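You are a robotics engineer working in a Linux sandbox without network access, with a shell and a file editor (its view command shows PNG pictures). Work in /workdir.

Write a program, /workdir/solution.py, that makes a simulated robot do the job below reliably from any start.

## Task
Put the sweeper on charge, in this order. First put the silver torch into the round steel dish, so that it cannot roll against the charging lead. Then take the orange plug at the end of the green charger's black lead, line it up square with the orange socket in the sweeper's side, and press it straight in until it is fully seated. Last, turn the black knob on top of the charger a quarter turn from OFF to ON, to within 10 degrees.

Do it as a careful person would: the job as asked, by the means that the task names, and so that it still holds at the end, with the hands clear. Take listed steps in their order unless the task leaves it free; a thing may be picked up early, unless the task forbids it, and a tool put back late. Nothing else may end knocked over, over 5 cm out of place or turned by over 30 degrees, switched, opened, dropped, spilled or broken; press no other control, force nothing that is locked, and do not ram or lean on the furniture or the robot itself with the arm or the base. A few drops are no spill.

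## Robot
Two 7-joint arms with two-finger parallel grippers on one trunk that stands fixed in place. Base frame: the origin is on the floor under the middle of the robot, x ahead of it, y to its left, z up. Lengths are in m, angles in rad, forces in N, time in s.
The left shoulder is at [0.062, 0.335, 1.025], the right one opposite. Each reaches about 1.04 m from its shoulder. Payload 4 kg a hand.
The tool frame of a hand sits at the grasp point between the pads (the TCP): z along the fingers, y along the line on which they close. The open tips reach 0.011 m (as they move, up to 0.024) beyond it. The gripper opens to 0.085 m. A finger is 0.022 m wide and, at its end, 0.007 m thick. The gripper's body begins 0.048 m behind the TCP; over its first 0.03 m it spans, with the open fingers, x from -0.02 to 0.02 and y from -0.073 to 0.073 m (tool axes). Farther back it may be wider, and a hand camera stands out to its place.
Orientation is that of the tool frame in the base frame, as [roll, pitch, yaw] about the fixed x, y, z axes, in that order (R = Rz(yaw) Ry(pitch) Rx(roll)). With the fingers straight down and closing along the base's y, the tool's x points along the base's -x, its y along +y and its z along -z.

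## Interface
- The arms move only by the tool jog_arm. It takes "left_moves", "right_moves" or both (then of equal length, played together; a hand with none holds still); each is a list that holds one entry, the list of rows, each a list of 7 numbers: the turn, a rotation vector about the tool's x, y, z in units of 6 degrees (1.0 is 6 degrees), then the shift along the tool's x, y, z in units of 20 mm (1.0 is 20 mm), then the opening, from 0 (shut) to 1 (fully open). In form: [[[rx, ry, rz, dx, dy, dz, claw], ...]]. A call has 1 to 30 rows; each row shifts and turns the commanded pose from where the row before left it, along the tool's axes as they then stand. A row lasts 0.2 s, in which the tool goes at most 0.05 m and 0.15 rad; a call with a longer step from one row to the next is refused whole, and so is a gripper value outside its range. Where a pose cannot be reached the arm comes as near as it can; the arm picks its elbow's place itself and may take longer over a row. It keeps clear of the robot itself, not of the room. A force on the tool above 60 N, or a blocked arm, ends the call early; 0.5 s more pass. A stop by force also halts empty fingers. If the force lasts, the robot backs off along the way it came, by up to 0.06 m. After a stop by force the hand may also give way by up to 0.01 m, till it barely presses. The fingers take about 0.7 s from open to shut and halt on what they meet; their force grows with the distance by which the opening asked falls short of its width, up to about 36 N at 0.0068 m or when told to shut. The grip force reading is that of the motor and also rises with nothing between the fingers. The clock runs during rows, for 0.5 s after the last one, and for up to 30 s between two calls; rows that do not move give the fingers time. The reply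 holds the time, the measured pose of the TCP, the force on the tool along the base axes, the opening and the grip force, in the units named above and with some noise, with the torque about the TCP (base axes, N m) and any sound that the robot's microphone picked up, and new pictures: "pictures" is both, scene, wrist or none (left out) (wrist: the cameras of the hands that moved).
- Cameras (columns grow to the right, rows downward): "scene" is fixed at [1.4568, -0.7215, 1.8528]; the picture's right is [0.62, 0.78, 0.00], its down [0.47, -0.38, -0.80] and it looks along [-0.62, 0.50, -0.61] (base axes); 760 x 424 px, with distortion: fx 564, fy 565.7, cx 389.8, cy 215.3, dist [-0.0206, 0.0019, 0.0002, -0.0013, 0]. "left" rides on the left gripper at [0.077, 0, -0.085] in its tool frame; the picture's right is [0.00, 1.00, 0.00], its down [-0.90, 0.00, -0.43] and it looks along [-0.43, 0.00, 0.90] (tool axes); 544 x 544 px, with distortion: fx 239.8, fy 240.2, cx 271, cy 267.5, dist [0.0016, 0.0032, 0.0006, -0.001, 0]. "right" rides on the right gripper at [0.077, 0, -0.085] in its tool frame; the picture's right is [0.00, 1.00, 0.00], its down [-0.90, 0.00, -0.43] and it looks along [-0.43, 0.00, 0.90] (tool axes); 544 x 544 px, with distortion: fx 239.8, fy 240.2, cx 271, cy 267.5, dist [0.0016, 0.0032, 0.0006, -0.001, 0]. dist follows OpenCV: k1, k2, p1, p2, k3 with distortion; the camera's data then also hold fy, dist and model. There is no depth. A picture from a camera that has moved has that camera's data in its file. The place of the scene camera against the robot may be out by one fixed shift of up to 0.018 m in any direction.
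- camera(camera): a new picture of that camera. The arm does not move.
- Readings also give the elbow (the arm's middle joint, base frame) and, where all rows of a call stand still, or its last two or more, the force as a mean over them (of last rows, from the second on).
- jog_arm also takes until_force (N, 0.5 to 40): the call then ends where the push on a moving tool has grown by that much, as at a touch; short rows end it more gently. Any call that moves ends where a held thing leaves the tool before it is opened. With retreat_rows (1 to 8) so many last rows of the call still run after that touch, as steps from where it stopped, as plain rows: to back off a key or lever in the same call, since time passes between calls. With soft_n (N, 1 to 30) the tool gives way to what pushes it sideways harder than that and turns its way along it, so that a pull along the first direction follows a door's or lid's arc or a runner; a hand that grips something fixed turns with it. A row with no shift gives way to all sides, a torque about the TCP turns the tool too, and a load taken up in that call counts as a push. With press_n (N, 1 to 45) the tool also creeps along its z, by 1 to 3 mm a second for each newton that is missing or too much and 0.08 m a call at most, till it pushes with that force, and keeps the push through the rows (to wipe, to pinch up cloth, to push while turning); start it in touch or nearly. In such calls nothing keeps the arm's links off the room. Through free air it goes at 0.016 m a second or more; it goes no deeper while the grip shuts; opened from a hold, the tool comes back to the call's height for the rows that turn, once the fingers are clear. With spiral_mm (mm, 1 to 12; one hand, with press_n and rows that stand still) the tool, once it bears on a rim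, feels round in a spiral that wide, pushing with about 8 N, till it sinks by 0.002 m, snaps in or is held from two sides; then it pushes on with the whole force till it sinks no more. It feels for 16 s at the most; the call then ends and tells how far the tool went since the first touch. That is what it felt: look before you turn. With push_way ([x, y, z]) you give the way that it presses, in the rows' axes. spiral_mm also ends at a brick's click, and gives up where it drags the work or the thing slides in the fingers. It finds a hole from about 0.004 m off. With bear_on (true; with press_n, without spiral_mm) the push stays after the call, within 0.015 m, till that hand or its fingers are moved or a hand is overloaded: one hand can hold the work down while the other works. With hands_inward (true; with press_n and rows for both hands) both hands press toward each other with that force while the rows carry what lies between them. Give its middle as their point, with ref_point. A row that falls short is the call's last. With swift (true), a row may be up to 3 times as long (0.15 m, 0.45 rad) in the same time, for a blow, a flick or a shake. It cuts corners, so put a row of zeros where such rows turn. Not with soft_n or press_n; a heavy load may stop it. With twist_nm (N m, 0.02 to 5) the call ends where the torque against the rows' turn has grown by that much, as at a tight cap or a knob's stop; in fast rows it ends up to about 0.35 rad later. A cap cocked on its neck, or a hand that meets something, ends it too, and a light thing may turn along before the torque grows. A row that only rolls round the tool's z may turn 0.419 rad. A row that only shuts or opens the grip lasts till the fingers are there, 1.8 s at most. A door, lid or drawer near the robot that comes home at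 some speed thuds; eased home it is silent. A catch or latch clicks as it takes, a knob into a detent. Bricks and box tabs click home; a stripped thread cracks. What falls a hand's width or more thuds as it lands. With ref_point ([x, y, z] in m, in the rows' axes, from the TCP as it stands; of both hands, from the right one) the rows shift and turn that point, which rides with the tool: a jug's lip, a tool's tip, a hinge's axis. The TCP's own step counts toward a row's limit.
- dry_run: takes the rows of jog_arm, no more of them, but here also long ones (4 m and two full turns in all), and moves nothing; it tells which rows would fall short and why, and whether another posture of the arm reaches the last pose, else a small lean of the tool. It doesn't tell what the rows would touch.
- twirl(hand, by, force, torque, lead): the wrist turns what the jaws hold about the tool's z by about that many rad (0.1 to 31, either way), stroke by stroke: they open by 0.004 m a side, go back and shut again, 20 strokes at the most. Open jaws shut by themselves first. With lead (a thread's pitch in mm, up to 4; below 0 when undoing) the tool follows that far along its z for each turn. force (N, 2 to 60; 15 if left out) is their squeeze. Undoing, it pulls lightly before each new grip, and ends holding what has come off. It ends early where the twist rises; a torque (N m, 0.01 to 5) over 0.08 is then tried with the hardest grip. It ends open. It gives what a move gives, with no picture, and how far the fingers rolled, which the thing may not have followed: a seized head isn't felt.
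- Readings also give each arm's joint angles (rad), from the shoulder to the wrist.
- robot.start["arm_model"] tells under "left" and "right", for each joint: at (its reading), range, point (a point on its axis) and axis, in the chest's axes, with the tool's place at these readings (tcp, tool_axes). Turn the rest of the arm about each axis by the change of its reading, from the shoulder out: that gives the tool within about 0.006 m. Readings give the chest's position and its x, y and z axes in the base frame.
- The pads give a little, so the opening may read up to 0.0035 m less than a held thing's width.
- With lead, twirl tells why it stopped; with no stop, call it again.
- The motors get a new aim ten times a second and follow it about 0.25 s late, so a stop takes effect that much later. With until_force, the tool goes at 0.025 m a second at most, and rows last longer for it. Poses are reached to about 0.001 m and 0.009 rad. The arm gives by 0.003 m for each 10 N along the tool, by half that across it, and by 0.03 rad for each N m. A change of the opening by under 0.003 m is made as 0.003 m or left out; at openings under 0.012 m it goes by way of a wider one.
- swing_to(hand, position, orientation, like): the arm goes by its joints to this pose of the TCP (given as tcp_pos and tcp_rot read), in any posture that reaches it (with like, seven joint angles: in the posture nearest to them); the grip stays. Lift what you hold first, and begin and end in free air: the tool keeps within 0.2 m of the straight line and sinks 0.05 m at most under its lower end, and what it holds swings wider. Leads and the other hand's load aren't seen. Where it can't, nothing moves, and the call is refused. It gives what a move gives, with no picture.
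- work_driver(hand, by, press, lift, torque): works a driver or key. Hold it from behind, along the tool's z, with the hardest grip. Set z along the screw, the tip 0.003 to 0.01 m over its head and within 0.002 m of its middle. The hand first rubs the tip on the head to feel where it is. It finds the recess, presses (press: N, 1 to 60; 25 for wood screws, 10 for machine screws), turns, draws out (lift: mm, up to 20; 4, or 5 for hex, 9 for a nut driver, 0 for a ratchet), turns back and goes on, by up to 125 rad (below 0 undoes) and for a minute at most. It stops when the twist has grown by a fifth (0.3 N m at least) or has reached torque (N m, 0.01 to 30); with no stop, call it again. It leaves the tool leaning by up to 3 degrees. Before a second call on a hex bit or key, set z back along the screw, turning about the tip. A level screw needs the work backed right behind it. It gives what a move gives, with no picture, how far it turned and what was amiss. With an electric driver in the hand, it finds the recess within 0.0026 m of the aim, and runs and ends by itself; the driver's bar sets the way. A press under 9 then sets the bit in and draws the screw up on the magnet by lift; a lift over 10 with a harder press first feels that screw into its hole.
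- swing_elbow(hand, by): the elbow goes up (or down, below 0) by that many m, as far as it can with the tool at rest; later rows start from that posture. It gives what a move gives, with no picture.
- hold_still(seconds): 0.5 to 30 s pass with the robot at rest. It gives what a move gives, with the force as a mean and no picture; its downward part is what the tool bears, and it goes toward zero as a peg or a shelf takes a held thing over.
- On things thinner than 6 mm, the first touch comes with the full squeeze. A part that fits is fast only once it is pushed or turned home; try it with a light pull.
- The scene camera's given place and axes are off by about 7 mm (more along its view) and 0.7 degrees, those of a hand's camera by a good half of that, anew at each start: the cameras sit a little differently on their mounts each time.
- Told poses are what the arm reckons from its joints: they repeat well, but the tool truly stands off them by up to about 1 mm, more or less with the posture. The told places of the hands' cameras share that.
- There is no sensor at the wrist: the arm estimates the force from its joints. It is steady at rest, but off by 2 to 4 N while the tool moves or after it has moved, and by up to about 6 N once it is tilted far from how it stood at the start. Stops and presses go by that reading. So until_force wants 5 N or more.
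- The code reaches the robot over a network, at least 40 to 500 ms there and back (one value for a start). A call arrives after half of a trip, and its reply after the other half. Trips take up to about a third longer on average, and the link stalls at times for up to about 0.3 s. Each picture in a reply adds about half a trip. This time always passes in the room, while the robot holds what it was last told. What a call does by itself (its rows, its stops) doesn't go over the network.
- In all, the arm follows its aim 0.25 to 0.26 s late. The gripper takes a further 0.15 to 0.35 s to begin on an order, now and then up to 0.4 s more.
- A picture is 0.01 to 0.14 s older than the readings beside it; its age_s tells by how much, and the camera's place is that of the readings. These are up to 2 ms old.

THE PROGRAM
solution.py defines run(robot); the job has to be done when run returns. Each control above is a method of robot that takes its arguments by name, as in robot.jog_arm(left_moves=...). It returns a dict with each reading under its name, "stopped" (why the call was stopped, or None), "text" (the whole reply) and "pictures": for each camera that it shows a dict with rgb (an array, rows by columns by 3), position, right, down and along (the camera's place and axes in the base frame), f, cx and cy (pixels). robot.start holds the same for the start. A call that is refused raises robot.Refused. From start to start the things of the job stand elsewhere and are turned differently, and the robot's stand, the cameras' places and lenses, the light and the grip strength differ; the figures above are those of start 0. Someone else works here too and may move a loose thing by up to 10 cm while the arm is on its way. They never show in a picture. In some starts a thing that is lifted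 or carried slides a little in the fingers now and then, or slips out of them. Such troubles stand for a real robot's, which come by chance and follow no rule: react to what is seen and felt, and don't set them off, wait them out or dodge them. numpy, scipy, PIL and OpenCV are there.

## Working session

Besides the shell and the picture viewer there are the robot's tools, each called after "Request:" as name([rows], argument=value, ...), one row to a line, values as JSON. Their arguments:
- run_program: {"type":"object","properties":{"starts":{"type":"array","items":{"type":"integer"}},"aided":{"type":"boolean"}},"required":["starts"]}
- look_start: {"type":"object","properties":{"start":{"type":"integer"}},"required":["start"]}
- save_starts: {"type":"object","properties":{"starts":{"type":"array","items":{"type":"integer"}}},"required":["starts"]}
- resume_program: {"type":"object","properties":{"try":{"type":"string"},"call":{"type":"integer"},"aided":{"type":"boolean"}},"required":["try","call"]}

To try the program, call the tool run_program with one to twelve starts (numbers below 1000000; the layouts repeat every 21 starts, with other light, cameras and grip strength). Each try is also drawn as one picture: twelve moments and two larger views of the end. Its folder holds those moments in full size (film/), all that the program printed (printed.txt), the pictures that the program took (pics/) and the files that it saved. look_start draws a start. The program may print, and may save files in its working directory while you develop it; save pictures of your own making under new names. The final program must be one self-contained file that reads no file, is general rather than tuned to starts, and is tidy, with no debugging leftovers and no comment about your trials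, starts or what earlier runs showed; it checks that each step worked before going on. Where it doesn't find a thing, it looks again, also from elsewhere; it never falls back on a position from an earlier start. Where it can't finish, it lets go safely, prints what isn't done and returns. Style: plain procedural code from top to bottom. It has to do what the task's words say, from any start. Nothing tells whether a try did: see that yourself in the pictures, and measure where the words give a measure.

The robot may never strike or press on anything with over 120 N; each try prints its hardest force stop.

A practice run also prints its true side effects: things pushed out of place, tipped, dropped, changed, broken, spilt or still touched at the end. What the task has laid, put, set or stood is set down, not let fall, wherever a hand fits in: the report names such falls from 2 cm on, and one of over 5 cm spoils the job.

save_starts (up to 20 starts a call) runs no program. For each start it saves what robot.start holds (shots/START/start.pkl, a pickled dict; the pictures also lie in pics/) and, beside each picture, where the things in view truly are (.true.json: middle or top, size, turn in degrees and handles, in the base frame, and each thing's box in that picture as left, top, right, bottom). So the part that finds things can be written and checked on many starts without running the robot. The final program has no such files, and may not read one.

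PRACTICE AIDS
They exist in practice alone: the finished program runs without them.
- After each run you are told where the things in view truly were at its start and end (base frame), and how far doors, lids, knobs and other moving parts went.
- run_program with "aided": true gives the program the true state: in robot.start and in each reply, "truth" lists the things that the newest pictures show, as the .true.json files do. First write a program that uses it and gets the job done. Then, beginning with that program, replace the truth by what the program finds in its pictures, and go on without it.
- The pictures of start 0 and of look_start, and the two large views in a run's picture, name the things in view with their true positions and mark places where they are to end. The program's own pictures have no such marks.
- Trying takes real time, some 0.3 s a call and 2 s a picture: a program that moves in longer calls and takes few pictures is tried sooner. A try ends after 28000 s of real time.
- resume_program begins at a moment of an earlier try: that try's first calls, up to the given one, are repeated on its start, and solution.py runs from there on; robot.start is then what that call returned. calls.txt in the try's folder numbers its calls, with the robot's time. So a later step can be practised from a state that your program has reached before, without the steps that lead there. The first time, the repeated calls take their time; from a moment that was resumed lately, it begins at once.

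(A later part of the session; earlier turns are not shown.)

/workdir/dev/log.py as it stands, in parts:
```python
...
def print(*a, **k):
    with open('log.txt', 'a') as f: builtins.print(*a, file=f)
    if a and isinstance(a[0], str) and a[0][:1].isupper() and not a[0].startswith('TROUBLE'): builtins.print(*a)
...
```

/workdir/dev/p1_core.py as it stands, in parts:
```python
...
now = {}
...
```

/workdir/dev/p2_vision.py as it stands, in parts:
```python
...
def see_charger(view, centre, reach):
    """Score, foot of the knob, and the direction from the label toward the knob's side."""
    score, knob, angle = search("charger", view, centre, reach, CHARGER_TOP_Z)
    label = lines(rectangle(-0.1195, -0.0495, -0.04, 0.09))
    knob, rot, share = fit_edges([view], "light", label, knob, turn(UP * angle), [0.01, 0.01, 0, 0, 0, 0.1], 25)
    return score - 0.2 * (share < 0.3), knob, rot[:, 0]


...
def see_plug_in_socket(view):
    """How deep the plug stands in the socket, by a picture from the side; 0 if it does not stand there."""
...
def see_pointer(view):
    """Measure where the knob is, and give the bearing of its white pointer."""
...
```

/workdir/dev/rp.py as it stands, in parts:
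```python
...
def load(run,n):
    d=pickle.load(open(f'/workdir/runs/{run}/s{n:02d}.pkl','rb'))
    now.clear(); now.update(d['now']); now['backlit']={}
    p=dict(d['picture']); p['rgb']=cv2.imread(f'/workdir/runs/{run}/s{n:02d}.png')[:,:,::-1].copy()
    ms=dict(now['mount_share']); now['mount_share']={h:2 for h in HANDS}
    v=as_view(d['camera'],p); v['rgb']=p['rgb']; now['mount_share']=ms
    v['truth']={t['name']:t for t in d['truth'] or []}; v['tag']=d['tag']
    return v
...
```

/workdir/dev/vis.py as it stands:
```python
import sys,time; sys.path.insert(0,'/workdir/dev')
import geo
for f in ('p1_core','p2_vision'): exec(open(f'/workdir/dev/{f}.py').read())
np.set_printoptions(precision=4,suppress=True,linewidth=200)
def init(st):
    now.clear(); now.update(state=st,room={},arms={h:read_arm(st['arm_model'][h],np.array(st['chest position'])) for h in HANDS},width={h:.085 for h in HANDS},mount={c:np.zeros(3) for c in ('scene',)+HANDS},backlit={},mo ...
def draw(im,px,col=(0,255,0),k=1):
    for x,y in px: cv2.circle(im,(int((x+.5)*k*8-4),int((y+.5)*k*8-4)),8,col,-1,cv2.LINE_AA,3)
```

Request:
run_program(starts=[15,17,20,1,4,9], aided=true)

```text
start 15: the program ran to its end; ended at 101 s after 42 calls; force stops 0; side effects: none; picture: runs/019_start15/film.png
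truly, at the start (base frame, m): torch middle [0.87, -0.203, 0.922], turned 49.0 degrees; steel parts dish middle [0.941, -0.019, 0.921], turned 130.0 degrees; orange charge plug middle [0.689, 0.109, 0.918], turned -45.0 degrees; orange charge socket middle [0.568, 0.405, 0.859], turned -45.0 degrees; charger switch middle [0.431, -0.212, 1.01], turned to 0.0 degrees (shut 0.0, open 90.0)
truly, at the end (base frame, m): torch middle [0.911, -0.024, 0.952], turned 17.0 degrees; steel parts dish middle [0.941, -0.019, 0.921], turned 131.0 degrees; orange charge plug middle [0.689, 0.109, 0.918], turned -45.0 degrees; orange charge socket middle [0.568, 0.405, 0.859], turned -45.0 degrees; charger switch middle [0.431, -0.212, 1.01], turned to 0.0 degrees (shut 0.0, open 90.0)
truly, parts that move: charger switch turns from 0 (shut) to 90 (open) degrees: 0 at the start, 0 to 0 on the way, 0 at the end
Trying again, since the torch slipped out of the fingers.
Not done: plug into the socket; knob to ON, since END.

start 17: the program ran to its end; ended at 91 s after 41 calls; force stops 0; side effects: none; picture: runs/019_start17/film.png
truly, at the start (base frame, m): torch middle [0.869, -0.101, 0.922], turned -37.0 degrees; steel parts dish middle [0.938, 0.033, 0.921], turned 129.0 degrees; orange charge plug middle [0.689, 0.109, 0.918], turned -45.0 degrees; orange charge socket middle [0.568, 0.405, 0.859], turned -45.0 degrees; charger switch middle [0.431, -0.212, 1.01], turned to 0.0 degrees (shut 0.0, open 90.0); measuring jug middle [0.594, -0.339, 0.972], turned 55.0 degrees; charger cord middle [0.593, -0.041, 0.905]; sweeper key middle [0.594, 0.509, 1.165], turned -45.0 degrees; blue horn button middle [0.631, 0.48, 1.155], slid to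 -0.0 (shut 0.0, open 0.004); left cab door middle [0.562, 0.414, 1.581], turned to 0.0 degrees (shut 0.0, open 100.0)
truly, at the end (base frame, m): torch middle [0.915, 0.038, 0.952], turned -10.0 degrees; steel parts dish middle [0.938, 0.033, 0.921], turned 129.0 degrees; orange charge plug middle [0.689, 0.109, 0.918], turned -45.0 degrees; orange charge socket middle [0.568, 0.405, 0.859], turned -45.0 degrees; charger switch middle [0.431, -0.212, 1.01], turned to 0.0 degrees (shut 0.0, open 90.0); measuring jug middle [0.594, -0.339, 0.972], turned 55.0 degrees; charger cord middle [0.593, -0.041, 0.905]; sweeper key middle [0.594, 0.509, 1.165], turned -45.0 degrees; blue horn button middle [0.631, 0.48, 1.155], slid to -0.0 (shut 0.0, open 0.004); left cab door middle [0.562, 0.414, 1.581], turned to 0.0 degrees (shut 0.0, open 100.0)
truly, parts that move: charger switch turns from 0 (shut) to 90 (open) degrees: 0 at the start, 0 to 0 on the way, 0 at the end; blue horn button slides from 0 (shut) to 4 (open) mm: -0 at the start, -0 to -0 on the way, -0 at the end; left cab door turns from 0 (shut) to 100 (open) degrees: 0 at the start, 0 to 0 on the way, 0 at the end
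Trying again, since the torch slipped out of the fingers.
Not done: plug into the socket; knob to ON, since END.

start 20: the program ran to its end; ended at 113 s after 42 calls; force stops 0; side effects: none; picture: runs/019_start20/film.png
truly, at the start (base frame, m): torch middle [0.863, -0.173, 0.922], turned -7.0 degrees; steel parts dish middle [0.967, -0.02, 0.921], turned -132.0 degrees; orange charge plug middle [0.689, 0.109, 0.918], turned -45.0 degrees; orange charge socket middle [0.568, 0.405, 0.859], turned -45.0 degrees; charger switch middle [0.431, -0.212, 1.01], turned to 0.0 degrees (shut 0.0, open 90.0); measuring jug middle [0.594, -0.339, 0.972], turned 55.0 degrees; sweeper key middle [0.594, 0.509, 1.165], turned -45.0 degrees; blue horn button middle [0.631, 0.48, 1.155], slid to -0.0 (shut 0.0, open 0.004); charger cord middle [0.593, -0.041, 0.905]
truly, at the end (base frame, m): torch middle [0.938, -0.034, 0.953], turned 31.0 degrees; steel parts dish middle [0.967, -0.02, 0.921], turned -132.0 degrees; orange charge plug middle [0.689, 0.109, 0.918], turned -45.0 degrees; orange charge socket middle [0.568, 0.405, 0.859], turned -45.0 degrees; charger switch middle [0.431, -0.212, 1.01], turned to 0.0 degrees (shut 0.0, open 90.0); measuring jug middle [0.594, -0.339, 0.972], turned 55.0 degrees; sweeper key middle [0.594, 0.509, 1.165], turned -45.0 degrees; blue horn button middle [0.631, 0.48, 1.155], slid to -0.0 (shut 0.0, open 0.004); charger cord middle [0.593, -0.041, 0.905]
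truly, parts that move: charger switch turns from 0 (shut) to 90 (open) degrees: 0 at the start, 0 to 0 on the way, 0 at the end; blue horn button slides from 0 (shut) to 4 (open) mm: -0 at the start, -0 to -0 on the way, -0 at the end
Trying again, since the torch slipped out of the fingers.
Not done: plug into the socket; knob to ON, since END.

start 1: the program ran to its end; ended at 164 s after 63 calls; force stops 0; side effects: none; picture: runs/019_start1/film.png
truly, at the start (base frame, m): torch middle [0.863, -0.105, 0.922], turned -62.0 degrees; steel parts dish middle [0.959, 0.055, 0.921], turned 44.0 degrees; orange charge plug middle [0.689, 0.18, 0.918], turned -45.0 degrees; orange charge socket middle [0.568, 0.476, 0.859], turned -45.0 degrees; charger switch middle [0.431, -0.141, 1.01], turned to 0.0 degrees (shut 0.0, open 90.0); measuring jug middle [0.594, -0.269, 0.972], turned 55.0 degrees
truly, at the end (base frame, m): torch middle [0.936, 0.066, 0.951], turned -24.0 degrees; steel parts dish middle [0.959, 0.055, 0.921], turned 44.0 degrees; orange charge plug middle [0.689, 0.18, 0.918], turned -45.0 degrees; orange charge socket middle [0.568, 0.476, 0.859], turned -45.0 degrees; charger switch middle [0.431, -0.141, 1.01], turned to 0.0 degrees (shut 0.0, open 90.0); measuring jug middle [0.594, -0.269, 0.972], turned 55.0 degrees
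truly, parts that move: charger switch turns from 0 (shut) to 90 (open) degrees: 0 at the start, 0 to 0 on the way, 0 at the end
Trying again, since the torch slipped out of the fingers.
Not done: plug into the socket; knob to ON, since END.

start 4: the program ran to its end; ended at 147 s after 64 calls; force stops 0; side effects: none; picture: runs/019_start4/film.png
truly, at the start (base frame, m): torch middle [0.832, -0.13, 0.922], turned 122.0 degrees; steel parts dish middle [0.998, -0.058, 0.921], turned -72.0 degrees; orange charge plug middle [0.689, 0.109, 0.918], turned -45.0 degrees; orange charge socket middle [0.568, 0.405, 0.859], turned -45.0 degrees; charger switch middle [0.431, -0.212, 1.01], turned to 0.0 degrees (shut 0.0, open 90.0); measuring jug middle [0.594, -0.339, 0.972], turned 55.0 degrees; sweeper key middle [0.594, 0.509, 1.165], turned -45.0 degrees; blue horn button middle [0.631, 0.48, 1.155], slid to -0.0 (shut 0.0, open 0.004); charger cord middle [0.593, -0.041, 0.905]; key switch middle [0.594, 0.509, 1.145], turned to 0.0 degrees (shut 0.0, open 60.0)
truly, at the end (base frame, m): torch middle [0.973, -0.058, 0.949], turned 7.0 degrees; steel parts dish middle [0.998, -0.058, 0.921], turned -72.0 degrees; orange charge plug middle [0.69, 0.109, 0.918], turned -45.0 degrees; orange charge socket middle [0.568, 0.405, 0.859], turned -45.0 degrees; charger switch middle [0.431, -0.212, 1.01], turned to 0.0 degrees (shut 0.0, open 90.0); measuring jug middle [0.594, -0.339, 0.972], turned 55.0 degrees; sweeper key middle [0.594, 0.509, 1.165], turned -45.0 degrees; blue horn button middle [0.631, 0.48, 1.155], slid to -0.0 (shut 0.0, open 0.004); key switch middle [0.594, 0.509, 1.145], turned to 0.0 degrees (shut 0.0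, open 60.0); charger cord middle [0.594, -0.04, 0.905]
truly, parts that move: charger switch turns from 0 (shut) to 90 (open) degrees: 0 at the start, 0 to 0 on the way, 0 at the end; blue horn button slides from 0 (shut) to 4 (open) mm: -0 at the start, -0 to -0 on the way, -0 at the end; key switch turns from 0 (shut) to 60 (open) degrees: 0 at the start, 0 to 0 on the way, 0 at the end
Trying again, since the torch slipped out of the fingers.
Trying again, since the right hand fell short (None).
Not done: plug into the socket; knob to ON, since END.

start 9: the program ran to its end; ended at 154 s after 62 calls; force stops 0; side effects: none; picture: runs/019_start9/film.png
truly, at the start (base frame, m): torch middle [0.841, -0.106, 0.922], turned 45.0 degrees; steel parts dish middle [0.953, 0.072, 0.921], turned 122.0 degrees; orange charge plug middle [0.725, 0.144, 0.918], turned -45.0 degrees; orange charge socket middle [0.603, 0.441, 0.859], turned -45.0 degrees; charger switch middle [0.466, -0.176, 1.01], turned to 0.0 degrees (shut 0.0, open 90.0); measuring jug middle [0.629, -0.304, 0.972], turned 55.0 degrees
truly, at the end (base frame, m): torch middle [0.923, 0.072, 0.95], turned 6.0 degrees; steel parts dish middle [0.953, 0.072, 0.921], turned 122.0 degrees; orange charge plug middle [0.725, 0.144, 0.918], turned -45.0 degrees; orange charge socket middle [0.603, 0.441, 0.859], turned -45.0 degrees; charger switch middle [0.466, -0.176, 1.01], turned to 0.0 degrees (shut 0.0, open 90.0); measuring jug middle [0.629, -0.304, 0.972], turned 55.0 degrees
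truly, parts that move: charger switch turns from 0 (shut) to 90 (open) degrees: 0 at the start, 0 to 0 on the way, 0 at the end
Trying again, since the torch slipped out of the fingers.
Not done: plug into the socket; knob to ON, since END.
```

```bash
cd /workdir && cut -c1-220 runs/019_start4/log.txt; grep -E "see torch|DROPPED" runs/019_start{15,17,20}/log.txt | cut -c1-170
```

```text
       see charger scene 0.89 [ 0.4139 -0.2178  1.    ] -45 err [-17.1  -5.8 -10. ]
       see charger right 0.91 [ 0.4312 -0.2119  1.    ] -45 err [  0.2   0.1 -10. ]
       see charger left 0.88 [ 0.4237 -0.2063  1.    ] -45 err [ -7.3   5.7 -10. ]
       see socket scene 0.87 [0.5402 0.3822 0.8711] 0 err [-18.6 -13.7   0.1]
       see socket right 0.87 [0.5628 0.3973 0.8712] 0 err [3.9 1.5 0.2]
       see socket left 0.91 [0.5487 0.3926 0.8711] 0 err [-10.1  -3.2   0.1]
       see dish scene 1.12 [ 0.9799 -0.0662  0.942 ] 0 err [-18.1  -8.2  21. ]
       see dish right -0.00 [ 0.8095 -0.1315  0.942 ] 0 err [-188.5  -73.5   21. ]
       see dish left -0.08 [ 0.5407 -0.2787  0.942 ] 0 err [-457.3 -220.7   21. ]
       see torch scene 0.79 [ 0.8171 -0.1378  0.919 ] 123 err [-14.9  -7.8  -3. ] yaw 0.9 tilt 0
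       see torch right 0.84 [ 0.8311 -0.1279  0.919 ] 122 err [-0.9  2.1 -3. ] yaw 0.3 tilt 0
       see torch left 0.58 [0.8397 0.3285 0.919 ] -144 err [  7.7 458.5  -3. ] yaw 93.8 tilt 0
       see plug scene 0.96 [0.6718 0.1016 0.918 ] 45 err [-17.2  -7.4   0. ] yaw -0.2 tilt 90
       see plug right -0.10 [0.5245 0.0795 0.918 ] 0 err [-164.5  -29.5    0. ] yaw -45.0 tilt 90
       see plug left 0.83 [0.6798 0.1073 0.918 ] 44 err [-9.2 -1.7  0. ] yaw -1.0 tilt 90
  13.9 snap 1 right look_at ('mount', array([ 0.0021,  0.0053, -0.0019]), 1.0)
       see dish right 1.12 [ 0.9946 -0.0558  0.942 ] 0 err [-3.4  2.2 21. ]
       see torch right 0.96 [ 0.8321 -0.1301  0.919 ] 123 err [ 0.1 -0.1 -3. ] yaw 0.5 tilt 0
  13.9 plan None
  13.9 snap 2 scene stow_torch
  13.9 plan {'hand': 'right', 'q': [0.34, 0.92, 0.08, 0.43, 0.05, 1.45, -1.35], 'ease': 0.54, 'score': -0.46, 'grip': [0.01, -0.26, 0.01, -1.0], 'skew': 0.0, 'roll': 0.3, 'lay_roll': -0.3, 'into_dish': False}
  21.6 snap 3 right take
       see torch right 0.86 [ 0.8336 -0.1301  0.919 ] 123 err [ 1.6 -0.1 -3. ] yaw 1.3 tilt 0
  25.4 snap 4 right take
       see torch right 0.83 [ 0.8319 -0.1296  0.919 ] 123 err [-0.1  0.4 -3. ] yaw 1.2 tilt 0
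  29.6   jog right 12 {'until_force': 9} [ 0.8245 -0.1284  0.9374] F [ 0.2 -1.  -1. ] w 0.0463 None []
  32.5 took torch 0.0283 [ 0.8244 -0.1284  0.9372]
  44.9   jog right 4 {'until_force': 7} [ 0.74   -0.1374  0.9434] F [ 1.4  1.1 -2.7] w 0.0283 None []
  46.8   jog right 9 {'until_force': 5} [ 0.7399 -0.1365  0.9397] F [ 0.6  0.4 -1. ] w 0.0283 stopped in row 7 (right hand): the force on the tool changed by as much as was asked; the commanded pose now l []
  59.2 snap 5 right look_at ('mount', array([ 0.0021,  0.0053, -0.0019]), 1.0)
       see dish right 1.12 [ 0.9946 -0.0554  0.942 ] 0 err [-3.4  2.6 21. ]
       see torch right 0.80 [ 0.7417 -0.1312  0.919 ] -60 err [ 0.7 -0.2 -3. ] yaw -1.3 tilt 36
  59.2 plan {'hand': 'right', 'q': [0.85, 1.15, 0.14, 0.46, 0.83, 1.78, -1.75], 'ease': 0.62, 'score': -0.15, 'grip': [-0.05, 0.93, 0.01, 1.0], 'skew': 0.0, 'roll': 0.0, 'lay_roll': 0.0, 'into_dish': True}
  67.2 snap 6 right take
       see torch right 0.86 [ 0.7403 -0.1242  0.919 ] -60 err [-0.7  6.8 -3. ] yaw -1.3 tilt 36
  70.6 snap 7 right take
       see torch right 0.86 [ 0.741  -0.1249  0.919 ] -60 err [ 0.   6.1 -3. ] yaw -1.3 tilt 36
  74.3   jog right 10 {'until_force': 9} [ 0.7158 -0.0813  0.9282] F [ 0.1 -0.6 -2.1] w 0.0564 None []
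  77.2 took torch 0.03 [ 0.7157 -0.0809  0.9294]
  85.0 DROPPED at share 0.62
Trying again, since the torch slipped out of the fingers.
  90.6   jog right 6 {'until_force': 15} [ 0.7874 -0.0578  1.0463] F [ 0.1 -3.1 -3.4] w 0.0499 None []
  96.2 snap 8 right look_at ('mount', array([ 0.0021,  0.0053, -0.0019]), 1.0)
       see dish right 1.11 [ 0.9943 -0.0556  0.942 ] 0 err [-3.7  2.4 21. ]
       see torch right 0.93 [ 0.8254 -0.1691  0.919 ] -42 err [-6.6  0.9  0. ] yaw 3.2 tilt 72
  96.2 plan {'hand': 'right', 'q': [0.99, 0.99, 0.72, 0.97, 0.42, 1.09, -1.5], 'ease': 0.63, 'score': -0.14, 'grip': [-0.05, 0.93, 0.01, 1.0], 'skew': 0.0, 'roll': 0.0, 'lay_roll': 0.0, 'into_dish': True}
 102.7 snap 9 right take
       see torch right 0.94 [ 0.8267 -0.167   0.919 ] -42 err [-5.3  3.   0. ] yaw 3.2 tilt 72
 106.2 snap 10 right take
       see torch right 0.95 [ 0.8259 -0.1673  0.919 ] -42 err [-6.1  2.7  0. ] yaw 3.2 tilt 72
 110.1   jog right 11 {'until_force': 9} [ 0.7887 -0.1345  0.9275] F [ 0.  -2.5 -2.9] w 0.0559 None []
 113.1 took torch 0.03 [ 0.7886 -0.1343  0.9276]
 118.3 snap 11 right lay_torch
      TRUE torch {'centre': [0.972, -0.058, 0.977], 'yaw': 6.0, 'tilt': 72, 'foot_top_z': [0.948, 1.005], '_n': 11} tcp [ 0.9173 -0.0698  0.9882]
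       rim (array([ 0.9962, -0.0574,  0.942 ]), np.float32(0.5763338)) clear 0.84
 121.2   jog right 10 {'until_force': 7} [ 0.9195 -0.0673  0.9747] F [ 1.4 -1.  -2.7] w 0.03 None []
 123.3   jog right 8 {'until_force': 5} [ 0.9215 -0.0689  0.97  ] F [ 1.4 -1.3  1.8] w 0.03 None []
Trying again, since the right hand fell short (None).
 132.7   jog right 6 {'until_force': 15} [ 0.8316 -0.0838  1.103 ] F [ 1.8 -2.4 -3.6] w 0.0499 None []
 136.9 snap 12 right look_at ('mount', array([ 0.0021,  0.0053, -0.0019]), 1.0)
       see dish right 1.02 [ 0.9952 -0.0561  0.942 ] 0 err [-2.8  1.9 21. ]
       see torch right 0.93 [ 0.9721 -0.0576  0.9464] 11 err [-0.9  0.4 -2.6] yaw 3.9 tilt 73
 136.9 DONE stow_torch {'centre': [0.973, -0.058, 0.949], 'yaw': 7.0, 'tilt': 73, 'foot_top_z': [0.907, 0.991], '_n': 12}
Not done: plug into the socket; knob to ON, since END.
runs/019_start15/log.txt:       see torch scene 0.94 [ 0.8663 -0.1901  0.919 ] 49 err [-3.7 12.9 -3. ] yaw -0.1 tilt 0
runs/019_start15/log.txt:       see torch right 0.00 [ 0.4616 -0.0499  0.919 ] -137 err [-408.4  153.1   -3. ] yaw 174.5 tilt 0
runs/019_start15/log.txt:       see torch left 0.59 [0.8563 0.3309 0.919 ] -140 err [-13.7 533.9  -3. ] yaw 170.9 tilt 0
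runs/019_start15/log.txt:       see torch right 0.79 [ 0.8685 -0.2041  0.919 ] 50 err [-1.5 -1.1 -3. ] yaw 1.4 tilt 0
runs/019_start15/log.txt:       see torch right 0.86 [ 0.8666 -0.2051  0.919 ] 50 err [-3.4 -2.1 -3. ] yaw 0.6 tilt 0
runs/019_start15/log.txt:       see torch right 0.83 [ 0.8673 -0.2048  0.919 ] 49 err [-2.7 -1.8 -3. ] yaw 0.3 tilt 0
runs/019_start15/log.txt:  40.6 DROPPED at share 0.81
runs/019_start15/log.txt:       see torch right 1.05 [ 0.9037 -0.0488  0.9509] 27 err [-0.3  1.2 -3.1] yaw 2.5 tilt 42
runs/019_start15/log.txt:       see torch right 0.96 [ 0.9037 -0.0497  0.9514] 26 err [-0.3  0.3 -2.6] yaw 2.2 tilt 42
runs/019_start15/log.txt:       see torch right 0.98 [ 0.9051 -0.0498  0.9489] 26 err [ 1.1  0.2 -5.1] yaw 2.2 tilt 42
runs/019_start15/log.txt:       see torch right 1.08 [ 0.9112 -0.0239  0.9472] 19 err [ 0.2  0.1 -4.8] yaw 2.4 tilt 38
runs/019_start17/log.txt:       see torch scene 0.89 [ 0.86   -0.1118  0.919 ] -36 err [ -9.  -10.8  -3. ] yaw 0.6 tilt 0
runs/019_start17/log.txt:       see torch right 0.87 [ 0.8756 -0.0985  0.919 ] -37 err [ 6.6  2.5 -3. ] yaw -0.5 tilt 0
runs/019_start17/log.txt:       see torch left 0.57 [0.8444 0.3325 0.919 ] -145 err [-24.6 433.5  -3. ] yaw -108.4 tilt 0
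runs/019_start17/log.txt:       see torch left 0.96 [ 0.8652 -0.1004  0.919 ] -37 err [-3.8  0.6 -3. ] yaw -0.2 tilt 0
runs/019_start17/log.txt:       see torch left 0.93 [ 0.8661 -0.0981  0.919 ] -37 err [-2.9  2.9 -3. ] yaw -0.3 tilt 0
runs/019_start17/log.txt:       see torch left 0.91 [ 0.866  -0.1018  0.919 ] -36 err [-3.  -0.8 -3. ] yaw 0.5 tilt 0
runs/019_start17/log.txt:  34.8 DROPPED at share 0.38
runs/019_start17/log.txt:       see torch left 0.83 [ 0.8803 -0.0452  0.919 ] -26 err [-1.7  3.8 -3. ] yaw -0.2 tilt 0
runs/019_start17/log.txt:       see torch left 0.82 [ 0.8784 -0.0493  0.919 ] -26 err [-3.6 -0.3 -3. ] yaw 0.5 tilt 0
runs/019_start17/log.txt:       see torch left 0.81 [ 0.8776 -0.0493  0.919 ] -25 err [-4.4 -0.3 -3. ] yaw 0.8 tilt 0
runs/019_start17/log.txt:       see torch left 1.07 [0.9163 0.0379 0.9466] -10 err [ 1.3 -0.1 -5.4] yaw 0.3 tilt 13
runs/019_start20/log.txt:       see torch scene 0.88 [ 0.8801 -0.1834  0.919 ] -6 err [ 17.1 -10.4  -3. ] yaw 0.6 tilt 0
runs/019_start20/log.txt:       see torch right 0.93 [ 0.8508 -0.1665  0.919 ] -7 err [-12.2   6.5  -3. ] yaw 0.3 tilt 0
runs/019_start20/log.txt:       see torch left 0.00 [ 0.4942 -0.1119  0.919 ] 131 err [-368.8   61.1   -3. ] yaw 138.2 tilt 0
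runs/019_start20/log.txt:       see torch right 0.93 [ 0.8643 -0.1768  0.919 ] -7 err [ 1.3 -3.8 -3. ] yaw 0.3 tilt 0
runs/019_start20/log.txt:       see torch right 0.90 [ 0.8596 -0.1754  0.919 ] -6 err [-3.4 -2.4 -3. ] yaw 0.6 tilt 0
runs/019_start20/log.txt:       see torch right 0.89 [ 0.8597 -0.1745  0.919 ] -7 err [-3.3 -1.5 -3. ] yaw 0.3 tilt 0
runs/019_start20/log.txt:  45.3 DROPPED at share 0.61
runs/019_start20/log.txt:       see torch right 0.86 [ 0.9045 -0.0903  0.9492] 12 err [ 6.5 -0.3  0.2] yaw -1.3 tilt 30
runs/019_start20/log.txt:       see torch right 0.88 [ 0.9057 -0.089   0.9483] 12 err [ 7.7  1.  -0.7] yaw -1.0 tilt 30
runs/019_start20/log.txt:       see torch right 0.84 [ 0.904  -0.0889  0.9465] 12 err [ 6.   1.1 -2.5] yaw -0.9 tilt 30
runs/019_start20/log.txt:       see torch right 1.06 [ 0.9404 -0.0364  0.9477] 30 err [ 2.4 -2.4 -5.3] yaw -0.9 tilt 14
```

View /workdir/runs/019_start4/film.png

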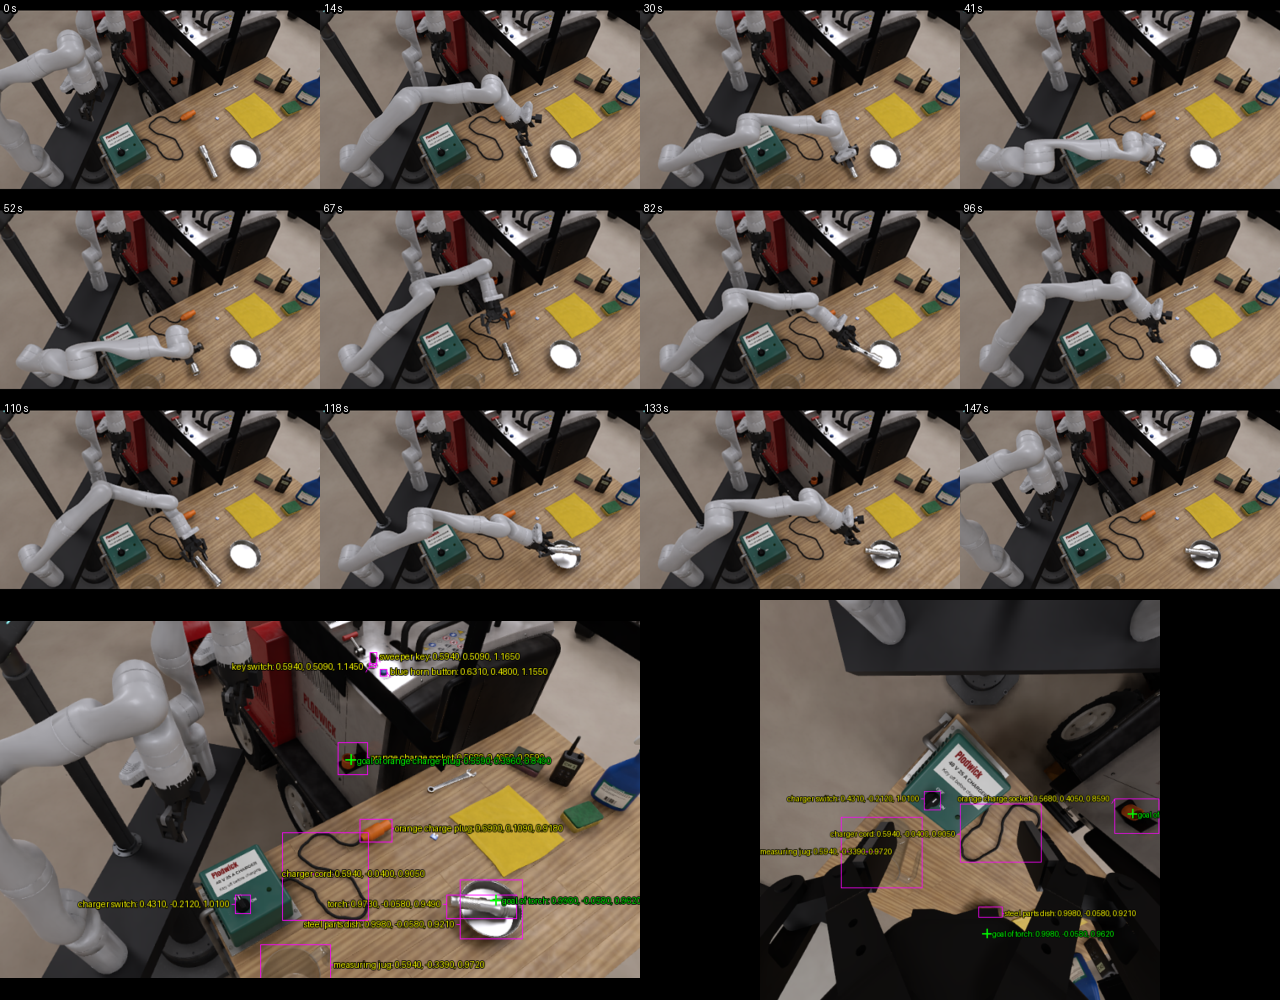

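```bash
cd /workdir/dev && cat rp.py; ls ../runs | sed 's/_.*//' | uniq -c; nproc
```

```text
import sys,pickle; sys.path.insert(0,'/workdir/dev')
exec(open('/workdir/dev/vis.py').read())
for f in ('p3_torchplan','p4_plan','p5_main'): exec(open(f'/workdir/dev/{f}.py').read())
def load(run,n):
    d=pickle.load(open(f'/workdir/runs/{run}/s{n:02d}.pkl','rb'))
    now.clear(); now.update(d['now']); now['backlit']={}
    p=dict(d['picture']); p['rgb']=cv2.imread(f'/workdir/runs/{run}/s{n:02d}.png')[:,:,::-1].copy()
    ms=dict(now['mount_share']); now['mount_share']={h:2 for h in HANDS}
    v=as_view(d['camera'],p); v['rgb']=p['rgb']; now['mount_share']=ms
    v['truth']={t['name']:t for t in d['truth'] or []}; v['tag']=d['tag']
    return v
def crop(v,c,half,k,gain=1.0):
    x0,y0=int(c[0])-half,int(c[1])-half
    M=np.array([[k,0,-k*x0+(k-1)/2],[0,k,-k*y0+(k-1)/2]],float)
    im=cv2.warpAffine(v['rgb'][:,:,::-1],M,(2*half*k,2*half*k),flags=cv2.INTER_CUBIC)
    im=np.clip(im.astype(float)*gain,0,255).astype(np.uint8)
    return im,lambda px:(np.atleast_2d(px)@M[:,:2].T+M[:,2])
def dots(im,px,col=(0,255,0)):
    for x,y in px: cv2.circle(im,(int(x*8),int(y*8)),7,col,-1,cv2.LINE_AA,3)
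      1 003
      1 004
      1 005
      1 006
      1 007
      1 008
      1 009
      2 010
      4 011
      1 012
      6 013
      1 014
      6 015
      9 016
     12 017
      8 018
      6 019
2
```

```bash
cd /workdir/dev && cat > /tmp/t20.py <<'EOF'
exec(open('/workdir/dev/rp.py').read())
import glob,os,re
_fe=fit_edges
LOG=[]
def fit_edges(*a,**k):
    r=_fe(*a,**k); LOG.append(float(r[2])); return r
for d in sorted(glob.glob('/workdir/runs/01[3-7]_*')):
    run=os.path.basename(d); out=[]
    for m in re.finditer(r'snap (\d+) \w+ (seat_plug|switch_on)',open(d+'/log.txt').read() if os.path.exists(d+'/log.txt') else ''):
        v=load(run,int(m[1])); LOG.clear()
        try:
            if m[2]=='seat_plug':
                dd=see_plug_in_socket(v); out.append('seat %.4f share %.2f seen %.2f'%(dd,LOG[0],LOG[2]))
            else:
                sc=see_charger(v,now['knob'],0.04)[0]; LOG.clear()
                see_pointer(v); out.append('| knob %.2f lab %.2f foot %.2f mark %.2f'%(sc,*LOG))
        except Trouble as e: out.append(str(e)+str(LOG))
    print(run,*out)
EOF
python3 /tmp/t20.py; grep -hE "^       socket" ../runs/01[3-7]_*/log.txt | awk '{print $(NF-4), $(NF-3)}' | grep -oE "0\.[0-9]{2} " | sort | uniq -c | head
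```

```text
013_start2
013_start3
013_start4
013_start5
013_start6
013_start7
014_start3
015_start10
015_start11
015_start12
015_start13
015_start8
015_start9
016_start14
016_start15 seat 0.0244 share 0.97 seen 0.78 | knob 0.81 lab 0.97 foot 0.74 mark 1.00 | knob 0.84 lab 0.99 foot 0.62 mark 1.00
016_start16 seat 0.0247 share 0.93 seen 0.69 | knob 0.86 lab 0.83 foot 0.84 mark 1.00 | knob 0.92 lab 0.99 foot 0.90 mark 1.00
016_start17 seat 0.0248 share 0.91 seen 0.77 | knob 0.83 lab 0.98 foot 0.87 mark 1.00 | knob 0.90 lab 0.96 foot 0.84 mark 1.00
016_start18 seat 0.0253 share 0.79 seen 0.83
016_start19 seat 0.0251 share 0.96 seen 0.69 | knob 0.83 lab 0.99 foot 0.86 mark 1.00 | knob 0.80 lab 0.94 foot 0.91 mark 1.00
016_start20 seat 0.0246 share 0.97 seen 0.66 | knob 0.88 lab 0.79 foot 0.89 mark 1.00 | knob 0.86 lab 0.87 foot 0.90 mark 1.00
016_start21 seat 0.0251 share 0.93 seen 0.65 | knob 0.87 lab 0.66 foot 0.80 mark 1.00 | knob 0.91 lab 1.00 foot 0.88 mark 1.00
016_start22 seat 0.0244 share 0.93 seen 0.79 | knob 0.85 lab 0.97 foot 0.91 mark 0.90 | knob 0.91 lab 1.00 foot 0.89 mark 0.95
017_start14 seat 0.0244 share 0.95 seen 0.59 | knob 0.88 lab 0.60 foot 0.69 mark 1.00 | knob 0.91 lab 0.87 foot 0.67 mark 1.00
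017_start18 seat 0.0252 share 0.92 seen 0.77 | knob 0.87 lab 0.99 foot 0.90 mark 1.00 | knob 0.78 lab 0.99 foot 0.94 mark 1.00
017_start23 seat 0.0254 share 0.89 seen 0.97 | knob 0.88 lab 1.00 foot 0.94 mark 1.00 | knob 0.78 lab 0.93 foot 0.94 mark 0.89
017_start24 seat 0.0247 share 0.93 seen 0.64 | knob 0.92 lab 0.73 foot 0.66 mark 1.00 | knob 0.92 lab 0.56 foot 0.57 mark 1.00
017_start25 seat 0.0245 share 1.00 seen 0.63 | knob 0.87 lab 0.81 foot 0.82 mark 1.00 | knob 0.91 lab 0.98 foot 0.85 mark 1.00
017_start26 seat 0.0247 share 0.95 seen 0.75 | knob 0.88 lab 0.98 foot 0.89 mark 1.00 | knob 0.91 lab 0.67 foot 0.88 mark 1.00
017_start27 seat 0.0255 share 0.84 seen 0.88 | knob 0.86 lab 1.00 foot 0.93 mark 1.00 | knob 0.81 lab 1.00 foot 0.87 mark 0.89
017_start28 seat 0.0247 share 0.97 seen 0.64 | knob 0.85 lab 0.99 foot 0.78 mark 1.00 | knob 0.93 lab 0.99 foot 0.74 mark 0.90
017_start29 seat 0.0245 share 0.96 seen 0.60 | knob 0.85 lab 0.71 foot 0.72 mark 1.00 | knob 0.90 lab 0.86 foot 0.77 mark 0.95
017_start30 seat 0.0243 share 0.96 seen 0.64 | knob 0.85 lab 0.79 foot 0.89 mark 0.91 | knob 0.86 lab 0.99 foot 0.90 mark 1.00
017_start31 seat 0.0254 share 0.86 seen 0.94 | knob 0.81 lab 0.95 foot 0.90 mark 0.76 | knob 0.92 lab 1.00 foot 0.88 mark 1.00
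017_start39 seat 0.0253 share 0.98 seen 0.69 | knob 0.80 lab 1.00 foot 0.87 mark 1.00 | knob 0.84 lab 0.99 foot 0.91 mark 0.84
      1 0.76 
      2 0.82 
      1 0.85 
      1 0.90 
      3 0.92 
      3 0.93 
      8 0.94 
     13 0.95 
      7 0.96 
      3 0.97 
```

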